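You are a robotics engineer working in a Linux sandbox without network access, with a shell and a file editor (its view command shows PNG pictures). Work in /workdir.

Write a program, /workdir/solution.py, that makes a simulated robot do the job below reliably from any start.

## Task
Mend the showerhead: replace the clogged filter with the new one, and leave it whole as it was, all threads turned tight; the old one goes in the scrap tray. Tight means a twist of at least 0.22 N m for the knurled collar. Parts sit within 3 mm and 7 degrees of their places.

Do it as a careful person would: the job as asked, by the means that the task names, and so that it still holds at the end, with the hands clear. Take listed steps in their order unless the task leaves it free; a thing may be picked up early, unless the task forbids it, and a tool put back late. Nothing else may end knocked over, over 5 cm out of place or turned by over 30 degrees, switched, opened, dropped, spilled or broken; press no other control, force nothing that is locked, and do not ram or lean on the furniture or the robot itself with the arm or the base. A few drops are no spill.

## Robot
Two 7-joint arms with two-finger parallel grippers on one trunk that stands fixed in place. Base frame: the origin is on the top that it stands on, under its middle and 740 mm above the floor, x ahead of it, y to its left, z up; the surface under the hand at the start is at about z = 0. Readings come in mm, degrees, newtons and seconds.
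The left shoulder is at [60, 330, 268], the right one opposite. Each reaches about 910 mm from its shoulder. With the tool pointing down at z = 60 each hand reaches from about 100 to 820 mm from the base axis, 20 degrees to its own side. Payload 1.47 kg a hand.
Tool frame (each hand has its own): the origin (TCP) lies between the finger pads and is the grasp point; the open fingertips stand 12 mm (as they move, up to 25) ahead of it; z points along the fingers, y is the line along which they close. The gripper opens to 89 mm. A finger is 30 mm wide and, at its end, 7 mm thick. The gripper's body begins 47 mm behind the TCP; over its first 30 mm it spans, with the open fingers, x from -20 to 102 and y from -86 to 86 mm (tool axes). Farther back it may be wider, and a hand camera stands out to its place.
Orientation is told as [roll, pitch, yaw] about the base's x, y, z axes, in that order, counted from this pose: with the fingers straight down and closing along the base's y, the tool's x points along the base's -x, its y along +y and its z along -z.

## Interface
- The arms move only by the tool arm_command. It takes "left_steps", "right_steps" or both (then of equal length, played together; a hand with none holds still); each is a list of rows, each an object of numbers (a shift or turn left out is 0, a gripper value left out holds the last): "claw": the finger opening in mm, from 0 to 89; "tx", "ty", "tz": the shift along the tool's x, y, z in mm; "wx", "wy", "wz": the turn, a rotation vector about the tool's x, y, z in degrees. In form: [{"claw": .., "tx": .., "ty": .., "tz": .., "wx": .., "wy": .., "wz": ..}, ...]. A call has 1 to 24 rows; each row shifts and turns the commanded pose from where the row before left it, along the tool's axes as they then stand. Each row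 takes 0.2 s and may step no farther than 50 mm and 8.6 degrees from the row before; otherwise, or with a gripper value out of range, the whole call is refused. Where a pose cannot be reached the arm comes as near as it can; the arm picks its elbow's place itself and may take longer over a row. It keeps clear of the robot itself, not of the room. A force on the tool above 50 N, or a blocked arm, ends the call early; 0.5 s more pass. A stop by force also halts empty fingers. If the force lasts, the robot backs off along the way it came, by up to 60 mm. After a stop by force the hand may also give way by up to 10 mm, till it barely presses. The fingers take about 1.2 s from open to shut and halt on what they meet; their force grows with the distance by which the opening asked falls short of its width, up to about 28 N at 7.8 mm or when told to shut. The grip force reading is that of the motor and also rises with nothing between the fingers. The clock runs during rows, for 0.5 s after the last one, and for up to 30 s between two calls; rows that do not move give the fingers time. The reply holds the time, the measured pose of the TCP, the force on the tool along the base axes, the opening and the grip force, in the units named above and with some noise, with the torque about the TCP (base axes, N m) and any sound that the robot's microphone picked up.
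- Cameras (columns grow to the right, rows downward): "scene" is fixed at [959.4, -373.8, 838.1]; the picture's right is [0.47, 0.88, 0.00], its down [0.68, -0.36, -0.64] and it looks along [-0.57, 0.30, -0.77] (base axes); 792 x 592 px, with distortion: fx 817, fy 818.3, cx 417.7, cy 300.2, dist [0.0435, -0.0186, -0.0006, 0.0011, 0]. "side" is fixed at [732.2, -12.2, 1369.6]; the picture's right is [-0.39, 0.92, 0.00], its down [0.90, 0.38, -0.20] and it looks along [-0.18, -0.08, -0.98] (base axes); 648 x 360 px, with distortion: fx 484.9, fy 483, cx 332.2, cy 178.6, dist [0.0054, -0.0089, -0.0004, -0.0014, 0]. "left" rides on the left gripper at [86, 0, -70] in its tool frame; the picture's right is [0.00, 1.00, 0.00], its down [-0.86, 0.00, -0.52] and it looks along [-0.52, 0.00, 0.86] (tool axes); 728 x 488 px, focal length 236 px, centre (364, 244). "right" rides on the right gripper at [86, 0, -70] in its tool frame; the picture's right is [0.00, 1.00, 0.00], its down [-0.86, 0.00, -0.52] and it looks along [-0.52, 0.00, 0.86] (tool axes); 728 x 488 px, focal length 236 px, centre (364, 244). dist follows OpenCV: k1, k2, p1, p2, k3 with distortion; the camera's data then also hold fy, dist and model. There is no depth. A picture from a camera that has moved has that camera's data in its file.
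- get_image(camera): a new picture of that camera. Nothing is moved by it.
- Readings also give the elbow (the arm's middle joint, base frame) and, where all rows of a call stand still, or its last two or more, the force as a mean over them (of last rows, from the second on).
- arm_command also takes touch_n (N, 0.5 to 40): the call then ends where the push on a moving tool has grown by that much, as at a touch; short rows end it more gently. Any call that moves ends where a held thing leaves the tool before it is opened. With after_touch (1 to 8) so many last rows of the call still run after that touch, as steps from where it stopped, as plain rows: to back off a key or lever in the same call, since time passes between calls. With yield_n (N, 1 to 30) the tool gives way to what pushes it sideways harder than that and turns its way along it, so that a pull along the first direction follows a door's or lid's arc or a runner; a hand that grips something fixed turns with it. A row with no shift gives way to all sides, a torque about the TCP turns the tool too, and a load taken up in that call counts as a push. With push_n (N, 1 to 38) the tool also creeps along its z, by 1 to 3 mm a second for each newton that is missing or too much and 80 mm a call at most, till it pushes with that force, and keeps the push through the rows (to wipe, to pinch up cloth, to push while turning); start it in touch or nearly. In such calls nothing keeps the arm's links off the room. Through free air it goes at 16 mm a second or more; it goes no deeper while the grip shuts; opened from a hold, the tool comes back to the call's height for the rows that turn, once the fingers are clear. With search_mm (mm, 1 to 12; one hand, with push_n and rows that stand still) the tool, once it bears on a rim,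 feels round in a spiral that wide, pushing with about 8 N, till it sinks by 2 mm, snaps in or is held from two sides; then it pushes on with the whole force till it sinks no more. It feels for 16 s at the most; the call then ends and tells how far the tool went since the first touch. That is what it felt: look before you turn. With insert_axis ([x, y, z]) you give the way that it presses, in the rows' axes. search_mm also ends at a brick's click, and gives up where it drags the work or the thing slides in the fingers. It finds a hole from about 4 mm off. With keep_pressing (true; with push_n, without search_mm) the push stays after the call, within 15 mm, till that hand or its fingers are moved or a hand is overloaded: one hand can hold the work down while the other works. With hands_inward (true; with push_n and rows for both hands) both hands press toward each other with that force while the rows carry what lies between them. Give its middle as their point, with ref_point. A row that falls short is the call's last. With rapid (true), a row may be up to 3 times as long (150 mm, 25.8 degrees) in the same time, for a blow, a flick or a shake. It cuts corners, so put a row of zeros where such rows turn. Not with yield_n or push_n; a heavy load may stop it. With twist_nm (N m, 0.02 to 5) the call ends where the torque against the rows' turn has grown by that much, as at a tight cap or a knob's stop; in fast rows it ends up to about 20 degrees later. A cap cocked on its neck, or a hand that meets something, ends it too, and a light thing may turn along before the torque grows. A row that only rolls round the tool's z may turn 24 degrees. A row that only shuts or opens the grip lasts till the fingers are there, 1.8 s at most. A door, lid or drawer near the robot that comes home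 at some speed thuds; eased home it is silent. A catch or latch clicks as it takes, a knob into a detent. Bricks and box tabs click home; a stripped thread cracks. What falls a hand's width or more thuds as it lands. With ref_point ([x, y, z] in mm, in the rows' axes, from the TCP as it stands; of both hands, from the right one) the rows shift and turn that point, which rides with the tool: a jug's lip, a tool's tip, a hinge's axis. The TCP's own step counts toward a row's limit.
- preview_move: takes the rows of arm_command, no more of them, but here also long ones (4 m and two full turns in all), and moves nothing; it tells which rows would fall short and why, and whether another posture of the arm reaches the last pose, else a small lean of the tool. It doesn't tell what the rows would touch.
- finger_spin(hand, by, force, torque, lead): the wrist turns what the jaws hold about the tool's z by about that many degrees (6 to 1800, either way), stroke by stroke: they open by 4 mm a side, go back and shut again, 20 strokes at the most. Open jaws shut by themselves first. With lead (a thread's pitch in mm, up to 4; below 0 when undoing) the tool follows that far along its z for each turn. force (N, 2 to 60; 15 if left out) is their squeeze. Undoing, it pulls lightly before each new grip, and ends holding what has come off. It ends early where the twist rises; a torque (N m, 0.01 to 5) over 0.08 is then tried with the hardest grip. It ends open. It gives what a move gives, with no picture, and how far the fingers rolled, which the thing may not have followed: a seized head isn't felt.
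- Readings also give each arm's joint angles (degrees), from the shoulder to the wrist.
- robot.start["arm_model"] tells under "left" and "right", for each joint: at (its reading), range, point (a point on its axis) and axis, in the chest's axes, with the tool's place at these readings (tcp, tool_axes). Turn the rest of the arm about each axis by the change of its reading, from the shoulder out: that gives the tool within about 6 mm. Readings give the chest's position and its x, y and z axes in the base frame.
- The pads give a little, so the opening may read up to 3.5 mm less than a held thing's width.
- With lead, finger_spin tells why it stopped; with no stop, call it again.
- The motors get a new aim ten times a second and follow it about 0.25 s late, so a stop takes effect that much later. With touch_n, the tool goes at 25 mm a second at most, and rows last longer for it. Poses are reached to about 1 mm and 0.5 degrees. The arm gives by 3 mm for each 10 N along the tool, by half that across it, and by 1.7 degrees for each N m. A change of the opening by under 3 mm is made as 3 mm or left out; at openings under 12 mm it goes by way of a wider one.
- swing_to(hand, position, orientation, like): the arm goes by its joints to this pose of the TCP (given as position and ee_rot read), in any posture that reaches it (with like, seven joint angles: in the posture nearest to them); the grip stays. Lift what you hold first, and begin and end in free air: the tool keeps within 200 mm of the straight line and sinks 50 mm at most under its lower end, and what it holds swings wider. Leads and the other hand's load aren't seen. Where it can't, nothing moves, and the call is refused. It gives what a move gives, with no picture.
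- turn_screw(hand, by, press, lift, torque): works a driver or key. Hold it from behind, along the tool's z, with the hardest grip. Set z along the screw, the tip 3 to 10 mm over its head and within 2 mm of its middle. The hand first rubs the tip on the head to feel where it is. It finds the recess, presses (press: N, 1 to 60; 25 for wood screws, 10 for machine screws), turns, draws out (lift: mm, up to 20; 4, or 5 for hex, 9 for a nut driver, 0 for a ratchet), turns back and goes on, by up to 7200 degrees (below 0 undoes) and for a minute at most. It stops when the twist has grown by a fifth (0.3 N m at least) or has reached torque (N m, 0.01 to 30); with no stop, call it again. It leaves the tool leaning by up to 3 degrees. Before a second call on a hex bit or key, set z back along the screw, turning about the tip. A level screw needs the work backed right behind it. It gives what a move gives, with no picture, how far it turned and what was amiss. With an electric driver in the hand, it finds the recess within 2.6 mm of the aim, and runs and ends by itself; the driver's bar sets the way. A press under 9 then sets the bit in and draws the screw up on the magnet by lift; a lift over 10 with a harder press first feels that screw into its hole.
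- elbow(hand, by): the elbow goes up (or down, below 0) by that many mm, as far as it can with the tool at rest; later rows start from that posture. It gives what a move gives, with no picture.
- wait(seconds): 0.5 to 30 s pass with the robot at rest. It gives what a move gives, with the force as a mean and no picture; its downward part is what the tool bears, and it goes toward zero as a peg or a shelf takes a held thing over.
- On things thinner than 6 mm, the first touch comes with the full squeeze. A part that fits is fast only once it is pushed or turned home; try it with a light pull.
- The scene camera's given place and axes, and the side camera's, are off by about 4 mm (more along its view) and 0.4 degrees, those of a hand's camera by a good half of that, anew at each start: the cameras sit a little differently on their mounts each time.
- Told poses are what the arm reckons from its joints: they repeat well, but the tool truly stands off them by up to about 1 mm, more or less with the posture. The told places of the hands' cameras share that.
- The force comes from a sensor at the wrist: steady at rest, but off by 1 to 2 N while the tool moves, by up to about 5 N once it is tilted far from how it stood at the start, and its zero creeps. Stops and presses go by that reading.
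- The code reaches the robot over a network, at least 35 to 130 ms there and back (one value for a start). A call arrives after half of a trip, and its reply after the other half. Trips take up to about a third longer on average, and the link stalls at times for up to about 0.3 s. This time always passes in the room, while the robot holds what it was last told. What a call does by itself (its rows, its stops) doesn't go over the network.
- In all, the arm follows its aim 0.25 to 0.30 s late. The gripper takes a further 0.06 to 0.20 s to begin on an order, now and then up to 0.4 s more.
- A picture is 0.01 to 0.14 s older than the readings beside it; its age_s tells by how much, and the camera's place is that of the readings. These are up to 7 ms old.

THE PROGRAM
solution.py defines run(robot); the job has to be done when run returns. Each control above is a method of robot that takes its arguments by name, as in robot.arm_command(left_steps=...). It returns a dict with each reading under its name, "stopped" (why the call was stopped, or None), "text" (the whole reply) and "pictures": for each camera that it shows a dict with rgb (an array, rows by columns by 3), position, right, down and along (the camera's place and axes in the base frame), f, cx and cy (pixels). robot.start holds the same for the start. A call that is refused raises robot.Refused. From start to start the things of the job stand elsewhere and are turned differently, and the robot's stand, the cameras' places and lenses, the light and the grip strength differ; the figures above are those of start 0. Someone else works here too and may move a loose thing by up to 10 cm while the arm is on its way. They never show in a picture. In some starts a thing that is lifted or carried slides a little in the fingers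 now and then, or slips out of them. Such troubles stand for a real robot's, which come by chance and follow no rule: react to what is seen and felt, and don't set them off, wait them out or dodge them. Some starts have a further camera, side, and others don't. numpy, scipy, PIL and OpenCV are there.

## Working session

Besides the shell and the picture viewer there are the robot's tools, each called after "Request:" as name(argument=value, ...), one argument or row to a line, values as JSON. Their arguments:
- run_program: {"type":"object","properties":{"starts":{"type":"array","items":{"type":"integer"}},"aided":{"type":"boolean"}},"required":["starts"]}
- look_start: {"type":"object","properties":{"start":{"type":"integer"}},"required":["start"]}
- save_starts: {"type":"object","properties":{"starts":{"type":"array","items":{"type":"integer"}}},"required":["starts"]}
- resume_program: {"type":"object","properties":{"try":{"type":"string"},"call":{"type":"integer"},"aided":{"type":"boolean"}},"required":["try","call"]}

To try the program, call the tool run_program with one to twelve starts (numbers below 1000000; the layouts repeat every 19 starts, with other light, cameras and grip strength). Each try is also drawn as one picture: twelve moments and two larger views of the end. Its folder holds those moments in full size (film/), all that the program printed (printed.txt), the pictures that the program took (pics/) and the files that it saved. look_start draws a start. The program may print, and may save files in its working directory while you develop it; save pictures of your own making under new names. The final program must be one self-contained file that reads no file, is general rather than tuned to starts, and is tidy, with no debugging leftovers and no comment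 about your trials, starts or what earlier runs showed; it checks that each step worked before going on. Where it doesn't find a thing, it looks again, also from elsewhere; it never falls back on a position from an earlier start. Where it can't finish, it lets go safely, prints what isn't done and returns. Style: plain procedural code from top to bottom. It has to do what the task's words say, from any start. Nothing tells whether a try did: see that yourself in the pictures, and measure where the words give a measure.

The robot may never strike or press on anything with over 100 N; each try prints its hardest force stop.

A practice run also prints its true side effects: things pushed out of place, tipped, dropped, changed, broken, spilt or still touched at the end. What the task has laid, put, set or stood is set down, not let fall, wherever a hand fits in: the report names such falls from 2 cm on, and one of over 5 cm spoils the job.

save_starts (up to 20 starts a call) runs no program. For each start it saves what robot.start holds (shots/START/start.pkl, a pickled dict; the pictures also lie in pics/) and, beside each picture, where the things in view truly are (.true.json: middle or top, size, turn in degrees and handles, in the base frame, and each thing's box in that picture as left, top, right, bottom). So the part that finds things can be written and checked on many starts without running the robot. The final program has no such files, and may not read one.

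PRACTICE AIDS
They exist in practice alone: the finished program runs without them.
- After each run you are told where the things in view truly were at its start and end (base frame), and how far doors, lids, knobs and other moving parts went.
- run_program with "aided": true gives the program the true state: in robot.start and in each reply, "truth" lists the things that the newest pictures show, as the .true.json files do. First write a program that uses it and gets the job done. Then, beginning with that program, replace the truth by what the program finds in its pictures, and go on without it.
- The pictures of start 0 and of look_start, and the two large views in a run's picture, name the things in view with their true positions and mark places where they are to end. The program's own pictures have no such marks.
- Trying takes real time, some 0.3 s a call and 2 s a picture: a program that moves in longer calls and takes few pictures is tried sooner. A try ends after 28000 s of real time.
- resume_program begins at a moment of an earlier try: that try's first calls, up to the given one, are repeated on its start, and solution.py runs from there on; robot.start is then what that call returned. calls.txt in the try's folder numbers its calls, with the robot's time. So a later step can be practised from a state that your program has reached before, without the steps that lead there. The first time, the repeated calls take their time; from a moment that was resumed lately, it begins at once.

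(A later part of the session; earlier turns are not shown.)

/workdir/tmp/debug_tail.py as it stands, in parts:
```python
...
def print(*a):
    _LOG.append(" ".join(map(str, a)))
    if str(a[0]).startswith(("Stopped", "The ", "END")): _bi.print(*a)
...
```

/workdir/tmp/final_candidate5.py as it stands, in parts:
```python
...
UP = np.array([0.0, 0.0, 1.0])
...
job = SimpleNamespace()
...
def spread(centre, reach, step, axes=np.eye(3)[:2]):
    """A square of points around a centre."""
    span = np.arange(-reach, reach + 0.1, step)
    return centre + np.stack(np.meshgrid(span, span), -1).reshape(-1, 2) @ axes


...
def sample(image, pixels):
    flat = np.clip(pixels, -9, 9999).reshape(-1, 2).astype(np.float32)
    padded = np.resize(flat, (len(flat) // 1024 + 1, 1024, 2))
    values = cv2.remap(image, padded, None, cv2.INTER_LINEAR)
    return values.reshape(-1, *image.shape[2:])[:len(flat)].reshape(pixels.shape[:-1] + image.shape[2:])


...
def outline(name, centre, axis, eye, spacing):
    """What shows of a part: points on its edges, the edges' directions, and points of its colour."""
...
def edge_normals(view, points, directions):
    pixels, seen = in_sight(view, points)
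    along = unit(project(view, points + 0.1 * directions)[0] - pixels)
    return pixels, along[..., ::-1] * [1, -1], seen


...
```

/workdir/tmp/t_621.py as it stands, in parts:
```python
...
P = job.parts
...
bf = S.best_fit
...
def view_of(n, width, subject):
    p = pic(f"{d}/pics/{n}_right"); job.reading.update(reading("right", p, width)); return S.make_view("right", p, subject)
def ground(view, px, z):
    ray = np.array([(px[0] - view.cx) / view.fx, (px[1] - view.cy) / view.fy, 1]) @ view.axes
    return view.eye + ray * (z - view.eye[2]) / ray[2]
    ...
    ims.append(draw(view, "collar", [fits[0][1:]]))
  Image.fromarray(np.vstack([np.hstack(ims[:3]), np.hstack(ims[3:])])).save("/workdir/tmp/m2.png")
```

```bash
cd /workdir; cat tmp/src/30_*
```

```text
# ---------------------------------------------------------------- pictures

def project(view, points):
    """Pixel coordinates and depths of points of the base frame."""
    local = (points - view.eye.astype(points.dtype)) @ view.axes.T.astype(points.dtype)
    depth = np.maximum(local[..., 2], 5)
    x, y = local[..., 0] / depth, local[..., 1] / depth
    if view.distortion is not None:
        k1, k2, p1, p2, k3 = map(float, view.distortion)
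        r = np.minimum(x * x + y * y, 1)
        gain = 1 + r * (k1 + r * (k2 + r * k3))
        x, y = x * gain + 2 * p1 * x * y + p2 * (r + 2 * x * x), y * gain + 2 * p2 * x * y + p1 * (r + 2 * y * y)
    return np.stack([x * view.fx + view.cx, y * view.fy + view.cy], -1), depth


def sample(image, pixels):
    flat = np.clip(pixels, -9, 9999).reshape(-1, 2).astype(np.float32)
    padded = np.resize(flat, (len(flat) // 1024 + 1, 1024, 2))
    values = cv2.remap(image, padded, None, cv2.INTER_LINEAR)
    return values.reshape(-1, *image.shape[2:])[:len(flat)].reshape(pixels.shape[:-1] + image.shape[2:])


def in_sight(view, points):
    """Pixel coordinates of points, and whether each is in the picture with nothing known in front of it."""
    pixels, depth = project(view, points)
    return pixels, (depth > 20) & (sample(view.nearness, pixels) * depth < 1) & (sample(view.frame, pixels) > 0.99)


def hide(view, points, wholly=False):
    """Marks what lies behind the convex body with these corners as hidden, or wholly all that shows in its outline."""
    pixels, depth = project(view, points)
    if depth.min() > 5:
        mask = np.zeros(view.frame.shape, np.uint8)
        cv2.fillConvexPoly(mask, cv2.convexHull(np.clip(pixels, -9999, 9999).astype(np.int32)), 1)
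        np.maximum(view.nearness, 1 if wholly else 1 / depth.mean(), out=view.nearness, where=mask > 0)


def hide_robot(view, camera):
    ball = unit(box_points((-1, -1, -1), (1, 1, 1), 1))
    for hand, shoulder in SHOULDER.items():
        if hand != camera:
            for *centre, radius in arm_model(hand, tool_pose(hand)[None])[0][0]:
                hide(view, centre + 1.15 * radius * ball)
        for z, radius in ((0, 58), (60, 50), (120, 55), (180, 65), (240, 70)):
            hide(view, shoulder * [1, 1, 0] + np.vstack([ring(radius, z), ring(radius, z + 60)]))
    hide(view, np.vstack([ring(47), ring(47, 85)]))
    hide(view, box_points((-108, -30, 85), (72, 30, 116), 200))
    for z in range(110, 900, 130):
        hide(view, np.vstack([ring(24, h) - [0.26 * (h - 110), 0, 0] for h in (z, z + 130)]))
    if camera in SHOULDER:
        for low, high in hand_boxes(job.reading[camera + "_width"])[:6]:
            corners = box_points(np.maximum(low, [-99, -99, -62]), high, 200)
            hide(view, view.tcp + corners @ view.tool.T, True)
        view.nearness[int(view.cy + 0.72 * view.fy):] = 1


def leaflet_points(across, z):
    """Points of the leaflet's slanted board, in its own axes."""
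    across, z = (a.ravel() for a in np.meshgrid(across, z))
    return np.stack([across, z / LEAFLET_SLOPE - LEAFLET_HALF_DEPTH, z], -1)


def hide_things(view, subject):
    """Marks what lies behind the leaflet, the showerhead and the parts other than the subject as hidden."""
    if job.leaflet is not None:
        for across in np.arange(-LEAFLET_HALF_WIDTH, LEAFLET_HALF_WIDTH, 70):
            for z in np.arange(0, LEAFLET_TOP, 53):
                tile = leaflet_points([across - 5, across + 75], [z, z + 58])
                hide(view, tile @ turn(job.leaflet[2]).T + job.leaflet * [1, 1, 0], view.wary)
    if job.head is not None and (subject is None or job.parts[subject].where != "head"):
        hide(view, job.head + np.vstack([ring(34, 10), ring(30, 85), ring(22, 110)]))
    for name, part in job.parts.items():
        in_front = part.where in ("table", "tray", "hand") or (subject, name, part.where) == ("collar", "face", "head")
        if name != subject and in_front:
            centre, axis = part_pose(name)
            hide(view, centre + body_points(name, axis, 3))


def make_view(camera, picture, subject=None):
    """A picture with its camera's data, its colours and edges, and a map of what is hidden in it.

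    A wary view is one for a search: in it, a part must show its colour, and the leaflet's pictures do not count.
    """
    rgb = np.asarray(picture["rgb"], np.float32)
    view = SimpleNamespace(
        eye=np.array(picture["position"], float), distortion=picture.get("dist"), colours={},
        axes=np.array([picture["right"], picture["down"], picture["along"]], float),
        fx=float(picture["f"]), fy=float(picture.get("fy", picture["f"])),
        cx=float(picture["cx"]) - 0.5, cy=float(picture["cy"]) - 0.5, rgb=cv2.GaussianBlur(rgb, (0, 0), 0.6),
        frame=np.ones(rgb.shape[:2], np.float32), nearness=np.zeros(rgb.shape[:2], np.float32),
        wary=subject is None or job.parts[subject].where == "lost")
    if camera in SHOULDER:
        place, axes = job.mount[camera]
        view.tcp, view.tool = np.array(job.reading[camera + "_position"]), view.axes.T @ axes
        view.eye = view.tcp + view.tool @ place

    level = np.log(cv2.GaussianBlur(rgb, (0, 0), 0.9) + 8)
    chroma = level[..., ::2] - level[..., 1:2]
    some, mat = chroma[::4, ::4].reshape(-1, 2), np.array(COLOURS["mat"])
    for within in (0.16, 0.1, 0.08):
        close = np.linalg.norm(some - mat, axis=1) < within
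        mat = np.median(some[close], 0) if close.sum() > 200 else mat
    view.chroma = chroma - (mat - COLOURS["mat"]).astype(np.float32)
    view.light = level[..., 1] - np.median(level[::4, ::4, 1].ravel()[close] if close.any() else level)

    red = view.rgb[..., 0]
    view.dark = 1 - red / (cv2.morphologyEx(red, cv2.MORPH_CLOSE, np.ones((11, 11), np.uint8)) + 1)
    gx, gy = (cv2.Sobel(level, cv2.CV_32F, *order) / 8 for order in ((1, 0), (0, 1)))
    xx, yy, xy = (cv2.GaussianBlur(dot(a, b), (0, 0), 0.9) for a, b in ((gx, gx), (gy, gy), (gx, gy)))
    weak = 0.0006 + 4 * np.median((xx + yy)[::4, ::4].ravel()[close] if close.any() else 0)
    view.edges = np.dstack([xx - yy, 2 * xy]) / (xx + yy + weak)[..., None].astype(np.float32)
    hide_robot(view, camera)
    hide_things(view, subject)
    return view


def look(camera, subject=None):
    return make_view(camera, job.robot.get_image(camera=camera)["pictures"][camera], subject)


def close_look(hand, subject):
    """A picture from a hand's camera, once the arm has come to rest."""
    call("wait", seconds=0.5)
    check_hold(hand)
    return look(hand, subject)


def colour_map(view, colour):
    """How well each pixel fits any shade of a colour, from 0 to 1; with no colour, how much of an edge it shows."""
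    if colour is None:
        return np.linalg.norm(view.edges, axis=-1)
    if colour not in view.colours:
        misfit = np.inf
        for shade in np.atleast_2d(COLOURS[colour]).astype(np.float32):
            off, strength = view.chroma - shade, np.linalg.norm(shade)
            along = off @ unit(shade)
            across = (dot(off, off) - along ** 2) / (0.055 + 0.08 * strength) ** 2
            misfit = np.minimum(misfit, across + (along / (0.055 + 0.22 * strength)) ** 2)
        darkest = {"cream": -0.3, "grey": -1.0}.get(colour, -1.6)
        view.colours[colour] = (np.exp(-misfit / 2) * np.clip((view.light - darkest) / 0.3, 0, 1)).astype(np.float32)
    return view.colours[colour]


def top_view(views, colour, z, near, reach):
    """Maps of a colour at the height z, within reach of a place: its mean over the views, and its highest value."""
    (i0, j0), (i1, j1) = cell_of(np.array(near[:2]) - reach), cell_of(np.array(near[:2]) + reach)
    patch = np.s_[i0:i1 + 1, j0:j1 + 1]
    points = np.dstack([job.cells[patch], np.full_like(job.cells[patch][..., 0], z)])
    total, count, highest = np.zeros((3, CELLS, CELLS), np.float32)
    for view in views:
        pixels, seen = in_sight(view, points)
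        value = sample(colour_map(view, colour), pixels) * seen
        total[patch] += value
        count[patch] += seen
        highest[patch] = np.maximum(highest[patch], value)
    return (total + 0.06) / (count + 0.2), highest


def match(views, layers, near, reach, step, yaws):
    """The place (x, y, yaw) where layers of (colour, points at one height, weight) fit best, and their score."""
    size = reach + max(np.abs(points[:, :2]).max() for _, points, _ in layers)
    maps = {key: top_view(views, *key, near, size)[0] for key in {(colour, p[0, 2]) for colour, p, _ in layers}}
    span = np.arange(-reach, reach + 1, step)
    places = np.stack(np.meshgrid(near[0] + span, near[1] + span, yaws), -1).reshape(-1, 3)
    places = places[map_at(job.inside, places) > 30]
    steps = np.array([step, step, yaws[1] - yaws[0] if len(yaws) > 1 else 0])
    for _ in range(4):
        along, across, scores = heading(places[:, 2]), heading(places[:, 2] + 90), 0
        for colour, points, weight in layers:
            for x, y, z in points:
                scores += weight / len(points) * map_at(maps[colour, z], places + x * along + y * across)
        best = places[np.argsort(-scores)[:12]]
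        steps = steps / 2
        places = (best[:, None] + (np.indices((5, 5, 5)).reshape(3, -1).T - 2) * steps).reshape(-1, 3)
    return best[0], scores.max()


def rectangle(half_x, half_y, z, step):
    points = box_points((-half_x, -half_y, -step), (half_x, half_y, step), step)
    return points[points[:, 2] == 0] + z * UP


def find_head(views):
    layers = [("wood", ring(43, PLATE_TOP, 24), 0.4), ("grey", np.vstack([ring(6, 111, 4), ring(15, 111, 8)]), 0.3),
              ("mat", ring(82, 0, 24), 0.3)]
    place, score = match(views, layers, (350, 0), 800, 10, [0])
    return place * [1, 1, 0] if score > 0.45 else None


def find_tray(views, near=(350, 0), reach=800):
    layers = [("red", rectangle(60, 45, TRAY_RIM, 12), 0.5), ("red", rectangle(54, 39, 0, 12), 0.5),
              ("red", rectangle(70, 55, TRAY_RIM, 12), -0.3), ("red", rectangle(68, 53, 0, 12), -0.3)]
    place, score = match(views, layers, near, reach, 16, np.arange(0, 180, 20))
    return place if score > 0.3 else None


def find_leaflet(views):
    inside, outside = np.arange(-200, 201, 25), [-228, 228]
    layers = [("mat", np.c_[inside, np.full(len(inside), -LEAFLET_HALF_DEPTH - 14), 0 * inside], 0.25),
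              ("mat", leaflet_points(inside, [10]), -0.25)]
    for z in (10, 70, 135, 200, 255):
        layers += [("cream", leaflet_points(inside, [z]), 0.15), ("cream", leaflet_points(outside, [z]), -0.06)]
    place, score = match(views, layers, (200, 0), 750, 30, np.arange(0, 360, 10))
    return place if score > 0.35 else None


def map_table(views):
    """Adds the mat that the views show to what is known of it, and maps how far inside its outline each cell lies."""
    job.mat |= top_view(views, "mat", 0, (200, 0), 1100)[1] > 0.6
    mat = 1 - grown(1 - job.mat.astype(np.uint8), 8)
    labels = cv2.connectedComponents(grown(mat, 40))[1]
    own = (labels == np.bincount(labels[mat > 0]).argmax()) & (mat > 0)
    table = np.zeros((CELLS, CELLS), np.uint8)
    cv2.fillConvexPoly(table, cv2.convexHull(cv2.findNonZero(own.astype(np.uint8))), 1)
    within, beyond = (cv2.distanceTransform(area, cv2.DIST_L2, 5) for area in (table, 1 - table))
    job.inside = CELL * (within - beyond)


def map_obstacles():
    """Works out what stands in the way: the leaflet, the wall along the table's edge behind it, and anything tall
    that may stand where neither mat nor a known thing was seen."""
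    heights = stand_heights()
    if job.leaflet is not None:
        across, back = in_axes_of(job.leaflet, job.cells)
        board = (abs(across) < LEAFLET_HALF_WIDTH + 5) & (abs(back) < LEAFLET_HALF_DEPTH + 4)
        slope = np.clip((back + LEAFLET_HALF_DEPTH + 6) * LEAFLET_SLOPE, 0, LEAFLET_TOP + 4)
        heights = np.maximum(heights, board * slope).astype(np.float32)
        normals = heading(job.leaflet[2] + np.arange(60, 121))
        edges = (job.cells[abs(job.inside) < 6] @ normals[:, :2].T).max(0)
        nearest = np.argmin(edges - normals @ job.leaflet)
        job.wall = np.r_[normals[nearest], edges[nearest]]
    parts = [(part.centre, 60) for part in job.parts.values() if part.where == "table"]
    for thing, radius in [(job.head, 105), (job.tray, 110)] + parts:
        if thing is not None:
            job.mat |= np.linalg.norm(job.cells - thing[:2], axis=-1) < radius
    explained = job.mat | (grown(heights, 30) > 0) | (job.inside < 0)
    clutter = grown(1 - grown(explained.astype(np.uint8), 12), 16) > 0
    set_room(np.maximum(heights, CLUTTER_TOP * clutter).astype(np.float32))


def unhidden(shape, points, eye):
    """Which points of a part, in its own axes, the part itself leaves in sight from the eye."""
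    rays = eye - points
    rise = np.where(abs(rays[:, 2]) < 1e-6, 1e-6, rays[:, 2])
    clear = np.ones(len(points), bool)
    for bore, radius, low, high in shape.solids:
        ends = np.sort([(low + 1 - points[:, 2]) / rise, (high - 1 - points[:, 2]) / rise], axis=0).clip(0, 1)
        nearest = np.clip(-dot(points[:, :2], rays[:, :2]) / dot(rays[:, :2], rays[:, :2]), *ends)
        radii = np.linalg.norm(points[:, :2] + np.vstack([nearest, ends])[..., None] * rays[:, :2], axis=-1)
        clear &= (radii.min(0) > radius - 0.5) | (radii.max(0) < bore + 0.3) | (ends[1] <= ends[0])
    return clear


def outline(name, centre, axis, eye, spacing):
    """What shows of a part: points on its edges, the edges' directions, and points of its colour."""
    shape, frame = SHAPES[name], frame_of(axis, eye - centre)
    eye = (eye - centre) @ frame
    points = [ring(radius, z, int(6.3 * (radius + 5) / spacing)) for radius, z in shape.rings]
    directions = [unit(np.cross(UP, p)) for p in points]
    for _, radius, low, high in shape.solids:
        if eye[0] > radius:
            graze = np.degrees(np.arccos(radius / eye[0]))
            heights = np.arange(low + spacing / 2, high, 2 * spacing)[:, None] * UP
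            points += [radius * heading(side * graze) + heights for side in (1, -1)]
            directions += [UP + 0 * heights] * 2
    points, directions = np.vstack(points), np.vstack(directions)
    paint = np.vstack([np.zeros((0, 3))] + [ring(radius, z, 12) for radius, z in shape.paint])
    clear = unhidden(shape, points, eye)
    sunk = job.parts[name].where == "head" and abs(axis[2]) > 0.75
    if sunk and (name != "face" or job.parts["collar"].where == "head"):
        clear &= points[:, 2] * np.sign(axis[2]) > shape.bare
    return points[clear] @ frame.T, directions[clear] @ frame.T, paint[unhidden(shape, paint, eye)] @ frame.T


def edge_normals(view, points, directions):
    pixels, seen = in_sight(view, points)
    along = unit(project(view, points + 0.1 * directions)[0] - pixels)
    return pixels, along[..., ::-1] * [1, -1], seen


def shows_dots(view, name, centre, axis):
    return bool(SHAPES[name].dots) and angle_between(axis, unit(view.eye - centre)) < 62


def dottedness(view, name, centres, axis):
    """How clearly the circles of dots show on a part's top, from 0 to 1."""
    shape, frame = SHAPES[name], frame_of(axis, view.eye - centres[0])
    on, off = (np.vstack([ring(radius + shift, shape.height / 2, 29) for radius in shape.dots]) @ frame.T
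               for shift in (0, -3))
    on, off = (np.minimum(sample(view.dark, project(view, centres[:, None] + p)[0]), 0.4).mean(1) for p in (on, off))
    return np.clip((on - off) / 0.12, 0, 1)


def has_room(name, centres, axis):
    """Whether a loose part could lie at each of the centres without reaching into the showerhead or another part."""
    posts = [(*job.head[:2], 26)] + [(*part.centre[:2], SHAPES[other].radius) for other, part in job.parts.items()
                                     if other != name and part.where == "table" and abs(part.axis[2]) > 0.9]
    core, posts = min(SHAPES[name].radius, SHAPES[name].height / 2), np.array(posts)
    ends = centres[:, None, :2] + np.outer([-1, 1], axis[:2]) * (SHAPES[name].height / 2 - core)
    return (np.linalg.norm(ends[:, :, None] - posts[:, :2], axis=-1) > posts[:, 2] + core - 3).all((1, 2))


def part_scores(view, name, centres, axis, spacing=4.0):
    """How well the picture shows the part at each of the centres, from 0 to about 1."""
    points, directions, paint = outline(name, centres.mean(0), axis, view.eye, spacing)
    pixels, normals, seen = edge_normals(view, centres[:, None] + points, directions)
    edges, (nx, ny) = sample(view.edges, pixels), np.moveaxis(normals, -1, 0)
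    agreement = (edges[..., 0] * (nx * nx - ny * ny) + edges[..., 1] * 2 * nx * ny) * seen
    scores = agreement.sum(1) / np.maximum(seen.sum(1), 0.6 * len(points) + 0.1)
    if "filter" in name and job.parts[name].where != "hand":
        nipple = points @ axis > 22.5
        scores += 0.3 * (agreement - 0.2 * seen)[:, nipple].sum(1) / max(nipple.sum(), 20 / spacing)
    if shows_dots(view, name, centres.mean(0), axis):
        scores = 0.65 * scores + 0.35 * dottedness(view, name, centres, axis)
    if len(paint):
        pixels, seen = in_sight(view, centres[:, None] + paint)
        coloured = (sample(colour_map(view, SHAPES[name].colour), pixels) * seen).sum(1)
        least = 0.3 if view.wary else 1 if job.parts[name].where == "hand" else 0.7
        scores *= np.clip(least + 1.5 * coloured / np.maximum(seen.sum(1), 0.5 * len(paint)), 0, 1)
    return scores * has_room(name, centres, axis) if view.wary and job.parts[name].where != "head" else scores


def edge_marks(view, name, centre, axis, reach):
    """Points of a part's outline with the pixels of the edges near them, the edges' normals and their weights."""
    points, directions, _ = outline(name, centre, axis, view.eye, 1.5)
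    pixels, normals, seen = edge_normals(view, centre + points, directions)
    offsets = np.arange(-reach - 1, reach + 1.1, 0.5)
    profile = sample(view.rgb, pixels[:, None] + offsets[:, None] * normals[:, None])
    slope, offsets = np.linalg.norm(profile[:, 2:] - profile[:, :-2], axis=-1), offsets[1:-1]
    peaks = (slope[:, 1:-1] >= slope[:, :-2]) & (slope[:, 1:-1] > slope[:, 2:])
    merit = peaks * slope[:, 1:-1] / (slope[:, 1:-1] + 10) * np.exp(-(offsets[1:-1] / reach) ** 2)
    rows, best = np.arange(len(points)), merit.argmax(1) + 1
    before, at, after = (slope[rows, best + i] for i in (-1, 0, 1))
    shift = offsets[best] + np.clip(0.25 * (after - before) / np.maximum(2 * at - before - after, 1e-3), -0.3, 0.3)
    return points, pixels + shift[:, None] * normals, normals, seen * peaks.any(1) * at / (at + 12)


def dot_marks(view, name, centre, axis):
    """The same for the dark dots on the top of the face or the disc, each taken to lie on one of its circles."""
    shape, top = SHAPES[name], centre + axis * SHAPES[name].height / 2
    if not shows_dots(view, name, centre, axis):
        return np.zeros((0, 3)), np.zeros((0, 2)), np.zeros((0, 2)), np.zeros(0)
    rim = project(view, top + ring(shape.dots[-1] + 3) @ frame_of(axis, view.eye - centre).T)[0]
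    dark = view.dark * cv2.fillConvexPoly(np.zeros(view.dark.shape, np.uint8), np.int32(np.rint(rim)), 1)
    dark = np.maximum(dark - max(0.15, 0.5 * dark.max()), 0)
    count, labels = cv2.connectedComponents((dark > 0).astype(np.uint8), connectivity=4)
    rows, columns = np.nonzero(dark)
    mass, u, v = (np.bincount(labels[rows, columns], dark[rows, columns] * a, count)[1:] for a in (1, columns, rows))
    pixels = np.c_[u / mass, v / mass]
    rays = np.c_[(pixels - (view.cx, view.cy)) / (view.fx, view.fy), np.ones(len(pixels))] @ view.axes
    spots = view.eye - top + rays * (dot(top - view.eye, axis) / dot(rays, axis))[:, None]
    off = abs(np.linalg.norm(spots, axis=1)[:, None] - shape.dots)
    points = top + unit(spots) * np.array(shape.dots)[off.argmin(1), None]
    _, normals, seen = edge_normals(view, points, unit(np.cross(axis, spots)))
    return points - centre, pixels, normals, 2.5 * seen * (off.min(1) < 2)


def refine(view, name, centre, axis, give, frame=np.eye(3)):
    """Draws a part's pose onto the picture's edges. give: how far it may shift and turn on the frame's axes."""
    def moved(change):
        change = change * give
        return centre + frame @ change[:3], Rotation.from_rotvec(frame @ change[3:], degrees=True)

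    def misfit(change):
        middle, rotation = moved(change)
        off = weights * dot(project(view, middle + rotation.apply(points))[0] - pixels, normals)
        return np.r_[off / np.sqrt(np.sqrt(1 + (off / outlier) ** 4)), 1.5 * change]

    change = np.zeros(6)
    for reach, outlier in ((4, 1.6), (3, 1), (2, 0.6), (2, 0.4)):
        middle, rotation = moved(change)
        pose = view, name, middle, rotation.apply(axis)
        points, pixels, normals, weights = map(np.concatenate, zip(edge_marks(*pose, reach), dot_marks(*pose)))
        points = rotation.inv().apply(points)
        change = least_squares(misfit, change, max_nfev=8).x
    middle, rotation = moved(change)
    return middle, rotation.apply(axis)


def best_fit(view, name, guesses, give, frame=np.eye(3), near=None, rough=False):
    """Of guesses (centres, axis), the pose that the picture bears out best: (score, centre, axis).

    A pose loses score by turning the part over, and the more so if the view does not show the collar's lip well.
    With near, it also loses by its distance from that point and by any smaller turn. Rough guesses get a second round.
    """
    def scores(centres, axis, spacing):
        turned = angle_between(axis, known)
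        loss = overturn * (turned > 120)
        if near is not None:
            loss += 0.006 * np.linalg.norm(centres - near, axis=1) + 0.004 * min(turned, 180 - turned)
        return part_scores(view, name, centres, axis, spacing) - loss

    def best_of(guesses):
        rated = [(scores(centres, axis, 4), centres, axis) for centres, axis in guesses]
        rated.sort(key=lambda item: -item[0].max())
        return [(centres[each.argmax()], axis) for each, centres, axis in rated]

    middle, known = part_pose(name)
    overturn = 0.3 if name == "collar" and not 0.35 < abs(unit(view.eye - middle) @ known) < 0.93 else 0.04
    ranked = best_of(guesses)
    if rough:
        ranked = best_of((spread(centre, 7.5, 1.5), way * frame_of(axis, UP) @ lean) for centre, axis in ranked[:14]
                         for lean in [UP] + tilted([10], 6) for way in (1, -1))
    fits = [refine(view, name, centre, axis, np.array(give), frame) for centre, axis in ranked[:5 + 3 * rough]]
    return max(((scores(centre[None], axis, 2)[0], centre, axis) for centre, axis in fits), key=lambda item: item[0])
```

```bash
cd /workdir; cat tmp/src/50_*; cat tmp/off.py
```

```text
# ---------------------------------------------------------------- finding things

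def look_around(subject=None):
    views = [look(camera, subject) for camera in job.cameras]
    map_table(views)
    return views


def somewhere(near, reach):
    """A point of the table, picked by chance."""
    places = spread(near * [1, 1, 0], reach, reach / 5)
    return places[np.argmax((map_at(job.inside, places) > 60) + job.dice.random(len(places)))]


def survey(start):
    """Finds the showerhead, the tray and the leaflet, from as many places as it takes."""
    first = [make_view(camera, picture) for camera, picture in start["pictures"].items()]
    map_table(first)
    job.head, job.leaflet = find_head(first), find_leaflet(first)
    map_obstacles()
    for attempt in range(6):
        for hand, shoulder in SHOULDER.items():
            look_toward(hand, somewhere(shoulder * [6, 0.5, 0], 350) if attempt else shoulder * [2, 0.3, 0])
        views = first + look_around()
        job.head, job.tray, job.leaflet = find_head(views), find_tray(views), find_leaflet(views)
        map_obstacles()
        if job.head is not None and job.tray is not None:
            for name in ("collar", "face", "disc", "old filter"):
                job.parts[name].centre = seat_of(name)
            return
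    raise GiveUp(f"the {'showerhead' if job.head is None else 'scrap tray'} was not found")


def seat_of(name):
    return job.head + (job.collar_height if name == "collar" else SHAPES[name].seat) * UP


def over_tray(points):
    along, across = in_axes_of(job.tray, points)
    return (abs(along) < 63) & (abs(across) < 48)


def floor_at(point):
    """What a part at this point would lie on: (its name, its height)."""
    if over_tray(point):
        return "tray", TRAY_FLOOR
    return "table", PLATE_TOP * (np.linalg.norm((point - job.head)[:2]) < 58)


def tilted(tilts, count):
    return [np.cos(np.radians(t)) * UP + np.sin(np.radians(t)) * h for t in tilts for h in ring(1, 0, count)]


def resting_poses(name, point, reach, step, axes=None):
    """Guesses (centres, axis) for a part on the floor near a point: standing, upside down or lying."""
    axes = axes or [UP] + [-UP] * (name != "disc") + tilted([96 if name == "face" else 90], 16)
    floor = point * [1, 1, 0] + floor_at(point)[1] * UP
    return [(spread(floor + support(name, axis) * UP, reach, step), axis) for axis in axes]


def poses_on_head(name):
    """Guesses for a part on the showerhead: at its seat, and otherwise too high, leaning, across it or upside down."""
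    seat = seat_of(name)
    places = np.vstack([spread(seat + z * UP, 9, 3) for z in np.arange(0, 135 - SHAPES[name].seat, 4)])
    crooked = [(places, axis) for axis in [UP] + tilted([15, 30], 8)]
    if "filter" in name:
        across = np.vstack([spread(job.head + z * UP, 18, 3) for z in (94, 98, 102)])
        crooked += [(across, axis) for axis in tilted([50, 70, 90, 115], 14)]
        crooked += [(spread(seat - z * UP, 3, 1), -UP) for z in (0, 8)]
    return [(spread(seat, 3, 0.75), UP)], crooked


def poses_on_table(name, reach):
    """Guesses for a part within reach of its place: at rest, and otherwise leaning, if anything is there to lean on."""
    centre, leaning = job.parts[name].centre, []
    if map_at(height_map(22, (name,)), spread(centre, 16, 16)).any():
        leaning = resting_poses(name, centre, reach, 3, tilted([18, 40, 62] + [118, 160] * (name != "disc"), 12))
    return resting_poses(name, centre, reach, 2), leaning


def sight(name, hand, reach, least=0.3):
    """Measures a part in a close picture, as at rest or else as lying crooked; it is lost if it scores below least.

    A small reach only refines its pose.
    """
    part, view = job.parts[name], close_look(hand, name)
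    view.wary, on_head = least > 0.3, part.where == "head"
    wide = on_head or reach > 8
    if on_head:
        guesses, crooked = poses_on_head(name)
    elif wide:
        guesses, crooked = poses_on_table(name, reach)
    else:
        guesses = [(spread(part.centre, reach, 1), way * part.axis) for way in (1, -1)]
    score, centre, axis = best_fit(view, name, guesses, (3, 3, 0.4, 1, 1, 6), near=None if wide else part.centre)
    if wide and score < (0.8 if on_head else 0.65):
        other = best_fit(view, name, crooked + guesses, (4, 4, 4, 8, 8, 8), rough=score < 0.45 and "filter" in name)
        lead, floor = (0.17, 0.4) if not on_head else (0.25, 0.6) if "filter" in name else (0.1, 0.4)
        if other[0] > max(score + lead, floor):
            score, centre, axis = other
    if score < least:
        if wide:
            lose(name, "is not where it was expected")
        return
    part.centre, part.axis = centre, -axis if name == "disc" and axis[2] < 0 else axis
    if not on_head:
        part.where = floor_at(centre)[0]


def likely_places(view, name, near, count):
    """The places of the table where this picture shows most of a part's colour, those near a point first."""
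    shape = SHAPES[name]
    cue = cv2.GaussianBlur(top_view([view], shape.colour, 0.6 * shape.height, (250, 0), 950)[1], (0, 0), 10 / CELL)
    cue *= (job.inside > 0) & (stand_heights() < 60)
    if near is not None:
        cue /= 1 + (np.linalg.norm(job.cells - near[:2], axis=-1) / 350) ** 2
    peaks = (cue >= grown(cue, 28)) & (cue > 0.03)
    return [np.r_[place, 0] for place in job.cells[peaks][np.argsort(-cue[peaks])[:count]]]


def spot_part(name, views, near):
    """The place where the pictures together show a part best: (score, centre, axis).

    From afar it does not show which end of a standing part is up, so it is taken to be the right way up.
    """
    part, found = job.parts[name], [(0, None, None)]
    for view in views:
        for place in likely_places(view, name, near, 5):
            guesses = resting_poses(name, place, 21, 3)
            scores = [part_scores(view, name, centres, axis, 6) for centres, axis in guesses]
            best = np.argmax([s.max() for s in scores])
            centre, axis = guesses[best][0][scores[best].argmax()], guesses[best][1]
            if scores[best].max() > 0.2:
                axis = UP if axis[2] < -0.9 else axis
                misses = sum(np.linalg.norm(centre - miss) < 20 for miss in part.misses)
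                each = [part_scores(other, name, spread(centre, 12, 2), axis).max() for other in views
                        if in_sight(other, spread(centre, 10, 10))[1].mean() > 0.7]
                found.append((sum(each) / (len(each) + 0.5) * 0.7 ** misses, centre, axis))
    return max(found, key=lambda item: item[0])


def screened(name, hand, poses):
    """Whether anything stands between a part and the hand's camera, at each pose."""
    part = job.parts[name]
    eyes = poses[:, :3] + tool_axes(poses) @ job.mount[hand][0]
    rays = part.centre + (eyes - part.centre)[:, None] * np.linspace(0.2, 0.9, 12)[:, None]
    return (map_at(height_map(10, (name, part.where)), rays) > rays[..., 2]).any(1)


def viewpoints(name):
    """Poses above or beside a part from which a hand's camera sees it from close by: (hand, pose), the best first."""
    part, yaws, options = job.parts[name], np.arange(0, 360, 20), []
    for hand in [job.hand] if part.where == "head" else SHOULDER:
        for ahead, up in ((0, 25), (0, 80), (60, 50), (-70, 25), (-140, 50)):
            poses = poses_at(part.centre + ahead * heading(yaws), 0, yaws)
            poses[:, 2] = clear_height(poses) + up
            costs = pose_costs(hand, poses, 76) + (abs(ahead) + up) / 10 + 2 * (hand != job.hand)
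            costs += abs(wrapped(yaws - job.aim[hand][5] - 100 * (part.searches - 1))) / 60
            costs += 12 * screened(name, hand, poses)
            if part.where != "head" and clear_height(part.centre) > 100:
                costs += abs(wrapped(yaws - bearing(job.head - part.centre))) / 30
            options.append((costs.min(), hand, poses[costs.argmin()]))
    return [(hand, pose) for cost, hand, pose in sorted(options, key=lambda option: option[0]) if cost < BLOCKED]


def inspect(name, least):
    """Whether a part shows, to a hand that goes close to it, at the place where it is taken to be."""
    part = job.parts[name]
    for hand, pose in viewpoints(name)[:4]:
        try:
            set_jaws(hand, 76)
            travel(hand, pose)
            sight(name, hand, 24, least)
            return True
        except Trouble:
            if part.where == "lost":
                return False
    part.where, part.misses = "lost", part.misses + [part.centre]
    return False


def uncover(name):
    """Puts elsewhere a loose part that lies near where a lost one was missed: it may hide it, or be in the way."""
    misses = np.array(job.parts[name].misses)[:, :2]
    for other, part in job.parts.items():
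        if part.where == "table" and np.linalg.norm(misses - part.centre[:2], axis=1).min() < 80:
            job.spoiled.append(part.centre)
            pick(other, "table")
            return bring(other, "table")


def search(name):
    """Looks for a lost part, on the showerhead and on the table, from new places each time, until it shows."""
    part = job.parts[name]
    near = part.misses[0] if part.misses else None
    replaced = name == "old filter" and job.parts["new filter"].where == "head"
    while part.searches < 12:
        attempt, part.searches = part.searches, part.searches + 1
        if attempt % 4 < 2 and part.misses and not replaced and np.linalg.norm((near - job.head)[:2]) < 150:
            part.where, part.centre, part.axis = "head", seat_of(name), UP
            if inspect(name, 0.6 if name == "collar" and attempt % 4 == 0 else 0.42):
                return
        if attempt % 3 == 2 and part.misses:
            uncover(name)
        for hand in SHOULDER if attempt else ():
            look_toward(hand, somewhere(job.head if near is None else near, 60 * attempt))
        score, centre, axis = spot_part(name, look_around(name), near)
        if score > (0.22 if part.misses or attempt > 2 else 0.3):
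            part.where, part.centre, part.axis = floor_at(centre)[0], centre, axis
            if not part.misses or inspect(name, 0.45 if attempt < 6 else 0.35):
                return map_obstacles()
    raise GiveUp(f"the {name} was not found")


def check_grip(name, view):
    """Measures how a part sits in the fingers, where it may have slid or turned. False if it does not show there."""
    part = job.parts[name]
    centre, axis, across = view.tcp + view.tool @ part.centre, view.tool @ part.axis, view.tool[:, 1]
    ray = unit(centre - view.eye)
    places = np.vstack([spread(centre - drop * UP, 1, 0.5, view.tool.T[:2]) for drop in np.arange(-2, 12, 0.7)])
    sunk = best_fit(view, name, [(places, axis)], (1, 2, 3, 0.1, 0.1, 0.1), view.tool, centre)
    places = centre + np.outer(np.arange(-16, 16.1, 0.8), np.cross(ray, across))
    places = np.vstack([places + depth * ray for depth in range(-15, 16, 3)])
    axes = Rotation.from_rotvec(np.outer(np.arange(-48, 49, 4), across), degrees=True).apply(axis)
    turned = best_fit(view, name, [(places, a) for a in axes], (3, 2, 3, 0.1, 5, 0.1), view.tool, centre)
    score, centre, axis = turned if turned[0] > sunk[0] + 0.04 else sunk
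    if score > 0.35:
        part.centre, part.axis = (centre - view.tcp) @ view.tool, squared_up(name, axis @ view.tool)
    return score > 0.35


def agreed_solution(terms, measured):
    """Solves the equations of several measurements, without the one that disagrees if one does: (misfit, solution)."""
    fits = []
    for left_out in range(len(terms), -1, -1):
        a, b = (np.concatenate(rows[:left_out] + rows[left_out + 1:]) for rows in (terms, measured))
        solution = np.linalg.lstsq(a, b, rcond=None)[0]
        fits.append((max(abs(a @ solution - b).max(), 0.6), solution))
    return min(fits, key=lambda fit: fit[0])


def calibrate():
    """Measures the showerhead's axis from several sides, and with it where the working hand's camera truly sits."""
    hand, terms, measured, views = job.hand, [], [], []
    set_jaws(hand, 76)
    for z, yaw in [(160, job.view_yaws[0])] + [(120, yaw) for yaw in np.linspace(*job.view_yaws, 4)]:
        pose = poses_at(job.head + z * UP, 0, yaw)[0]
        if not views:
            travel(hand, pose)
        elif move(hand, raised(pose, job.aim[hand][2] - z), pose, step=10, touch_n=8):
            raise Trouble("the fingers met something at the showerhead")
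        views.append(close_look(hand, "face"))
        guesses = [(spread(seat_of("face") + off * UP, 18, 1.5), UP) for off in range(-6, 9, 2)]
        score, centre, _ = best_fit(views[-1], "face", guesses, (4, 4, 4, 0.1, 0.1, 0.1))
        if score < 0.35:
            raise Trouble("the spray face does not show from close by")
        terms.append(np.c_[np.eye(3)[:, :2], -views[-1].tool])
        measured.append(centre - SHAPES["face"].seat * UP)
        job.head = centre * [1, 1, 0]
    misfit, (x, y, *error) = agreed_solution(terms[1:], measured[1:])
    if misfit > 1 and job.doubt < 1:
        raise Trouble("the views of the spray face do not agree")
    job.head, job.mount[hand] = np.array([x, y, 0]), (job.mount[hand][0] + error, job.mount[hand][1])
    for name, part in job.parts.items():
        if part.where == "head":
            part.centre = seat_of(name)
    rise(hand)
    map_table(views)
    map_obstacles()


import sys, pickle, copy
_a = sys.argv; sys.argv = sys.argv[:1]
exec(open("/workdir/tmp/t_tray.py").read().split('if __name__')[0]); sys.argv = _a
UP = S.UP
def things(n):
    out = {}
    for f in glob.glob(f"/workdir/shots/{n}/pics/*.true.json"):
        for t in json.load(open(f))["things"]: out[t["name"]] = t
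    return out
def load_views(d, names):
    for n in names:
        c = n.split("_")[1]
        if c in S.SHOULDER:
            job.reading.update(reading(c, pic(f"{d}/pics/{n}"), 89)); job.aim[c] = S.tool_pose(c)
    return [S.make_view(n.split("_")[1], pic(f"{d}/pics/{n}")) for n in names]
def scene(d, filt):
    """The job's state after survey, choice of the hand and taking apart, from a try's first pictures."""
    first = setup(d); S.map_obstacles()
    names = [os.path.basename(f)[:-4] for f in sorted(glob.glob(d + "/pics/*.png"))]
    k = len(first); views = load_views(d, names[k:2 * k]); S.map_table(views); views = first + views
    job.head, job.tray, job.leaflet = S.find_head(views), S.find_tray(views), S.find_leaflet(views)
    for name in ("collar", "face", "disc", "old filter"): job.parts[name].centre = S.seat_of(name)
    p = job.parts["new filter"]; p.where, p.centre = "table", np.array(filt, float)
    S.map_obstacles(); S.choose_hand()
    for name in ("collar", "face", "disc", "old filter"):
        q, goal = job.parts[name], "tray" if name == "old filter" else "table"
        _, hand, pose = S.choose_grasp(name, goal, [job.hand]); ax = S.tool_axes(pose)
        c, a = (q.centre - pose[:3]) @ ax, q.axis @ ax; q.where = "gone"
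        _, where, to = S.choose_setting(name, hand, c, a, goal, pose[5])
        q.where, q.centre, q.yaw = where, to[:3] + S.tool_axes(to) @ c, to[5]
```

```bash
cd /workdir; cat > tmp/t_621b.py <<'EOF'
exec(open("/workdir/tmp/t_621.py").read().split('if __name__')[0])
S.best_fit = bf
out=[]
for n, px in ((415, (364, 322)), (425, (362, 232)), (307,(360,232))):
    c = P["collar"]; c.where = "table"; view = view_of(n, 76, "collar"); c.centre, c.axis = ground(view, px, 10.2), UP
    f = bf(view, "collar", [(S.spread(c.centre, 10, 1), UP)], (3, 3, 0.4, 1, 1, 6))
    pts, dirs, _ = S.outline("collar", f[1], f[2], view.eye, 2)
    pixels, normals, seen = S.edge_normals(view, f[1] + pts, dirs)
    e = S.sample(view.edges, pixels)
    print(n, f[1].round(1), "score", round(float(f[0]),2), "seen", seen.mean().round(2), "edge mag", np.linalg.norm(e,axis=-1).mean().round(2), "tcp", view.tcp.round(), "leaflet", job.leaflet.round())
    im = view.rgb.clip(0,255).astype(np.uint8).copy(); h = (view.nearness>0); im2 = im.copy(); im2[h] = (0.5*im2[h] + [127,0,0]).astype(np.uint8)
    em = (np.linalg.norm(view.edges,axis=-1)*255).clip(0,255).astype(np.uint8)
    out.append(np.hstack([im2, np.dstack([em]*3)]))
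Image.fromarray(np.vstack(out)).save("/workdir/tmp/m2.png")
EOF
python tmp/t_621b.py
```

```text
415 [ 644.7 -313.    10.3] score 0.08 seen 1.0 edge mag 0.09 tcp [ 648. -306.   25.] leaflet [459. 165.  15.]
425 [ 645.3 -315.    10.5] score 0.09 seen 1.0 edge mag 0.09 tcp [ 645. -314.  100.] leaflet [459. 165.  15.]
307 [ 403.4 -170.1   10.3] score 0.58 seen 1.0 edge mag 0.76 tcp [ 404. -171.   92.] leaflet [459. 165.  15.]
```

View /workdir/tmp/m2.png

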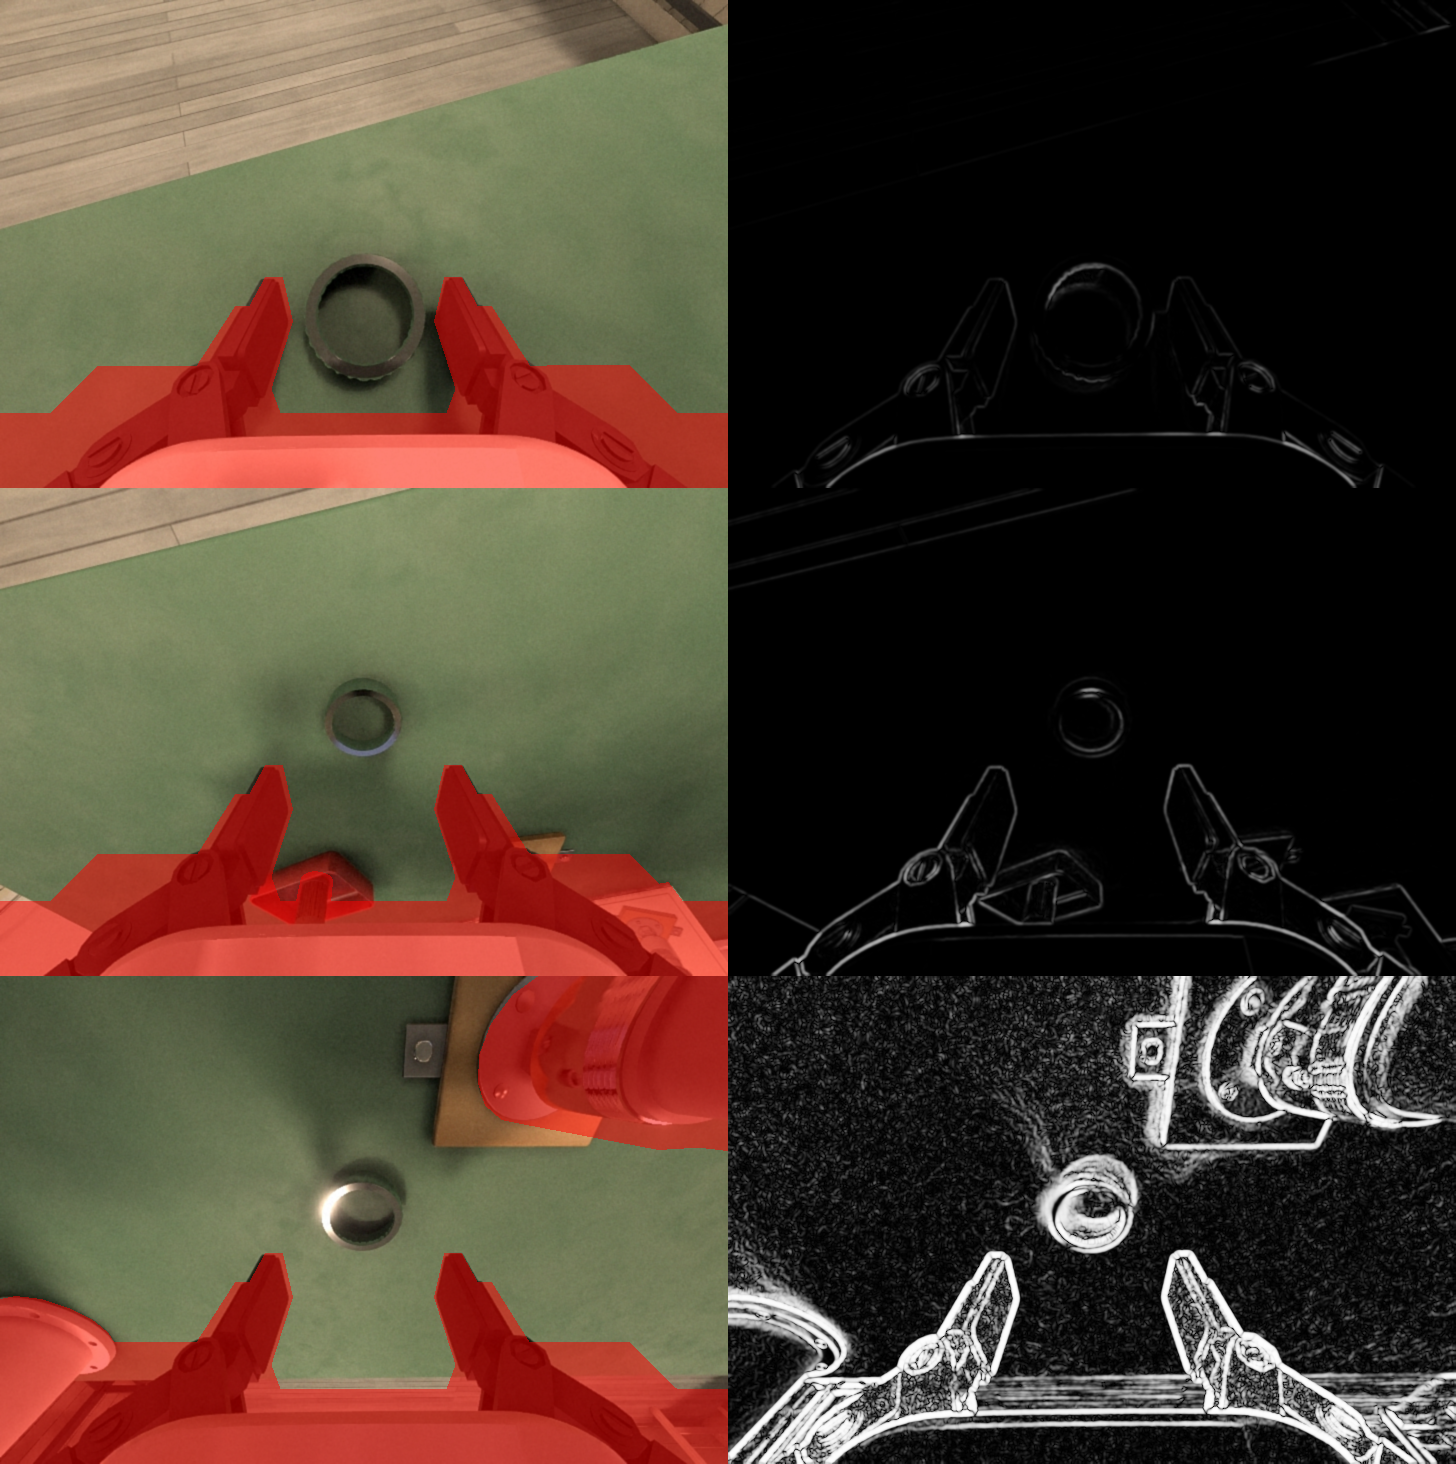

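```bash
cd /workdir; cat > tmp/t_wb.py <<'EOF'
import glob, sys, os, numpy as np, cv2, pickle
from PIL import Image
from multiprocessing import Pool
MAT = np.array([-0.23, -0.19])
def old(some):
    mat = MAT.copy()
    for within in (0.16, 0.1, 0.08):
        close = np.linalg.norm(some - mat, axis=1) < within
        mat = np.median(some[close], 0) if close.sum() > 200 else mat
    return mat, close
def one(f):
    cv2.setNumThreads(1)
    rgb = np.asarray(Image.open(f).convert("RGB"), np.float32)
    level = np.log(cv2.GaussianBlur(rgb, (0, 0), 0.9) + 8)
    chroma = level[..., ::2] - level[..., 1:2]
    some = chroma[::4, ::4].reshape(-1, 2)
    mat, close = old(some)
    gx, gy = (cv2.Sobel(level, cv2.CV_32F, *order) / 8 for order in ((1, 0), (0, 1)))
    e = cv2.GaussianBlur((gx*gx+gy*gy).sum(-1), (0,0), 0.9)[::4, ::4].ravel()
    weak = 0.0006 + 4 * np.median(e[close] if close.any() else 0)
    h = np.histogram2d(*some.T, bins=60, range=[[-0.8, 0.4], [-0.8, 0.4]])[0].astype(np.float32) / len(some)
    return f, mat, close.mean(), weak, h.astype(np.float16), np.percentile(e, [10, 25, 50])
if __name__ == "__main__":
    fs = []
    for d in sorted(glob.glob("/workdir/runs/*")):
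        p = sorted(glob.glob(d + "/pics/*.png"))
        if "621" in d: fs += p
        else: fs += p[:8] + p[8::6]
    print(len(fs))
    with Pool(os.cpu_count()) as pool: r = pool.map(one, fs, 20)
    pickle.dump(r, open("/workdir/tmp/wb.pkl", "wb"))
EOF
nproc; ls runs | wc -l; du -sh runs; time python tmp/t_wb.py
```

```text
2
262
9.2G	runs
4767
real	4m24.075s
user	6m0.497s
sys	0m58.996s
```

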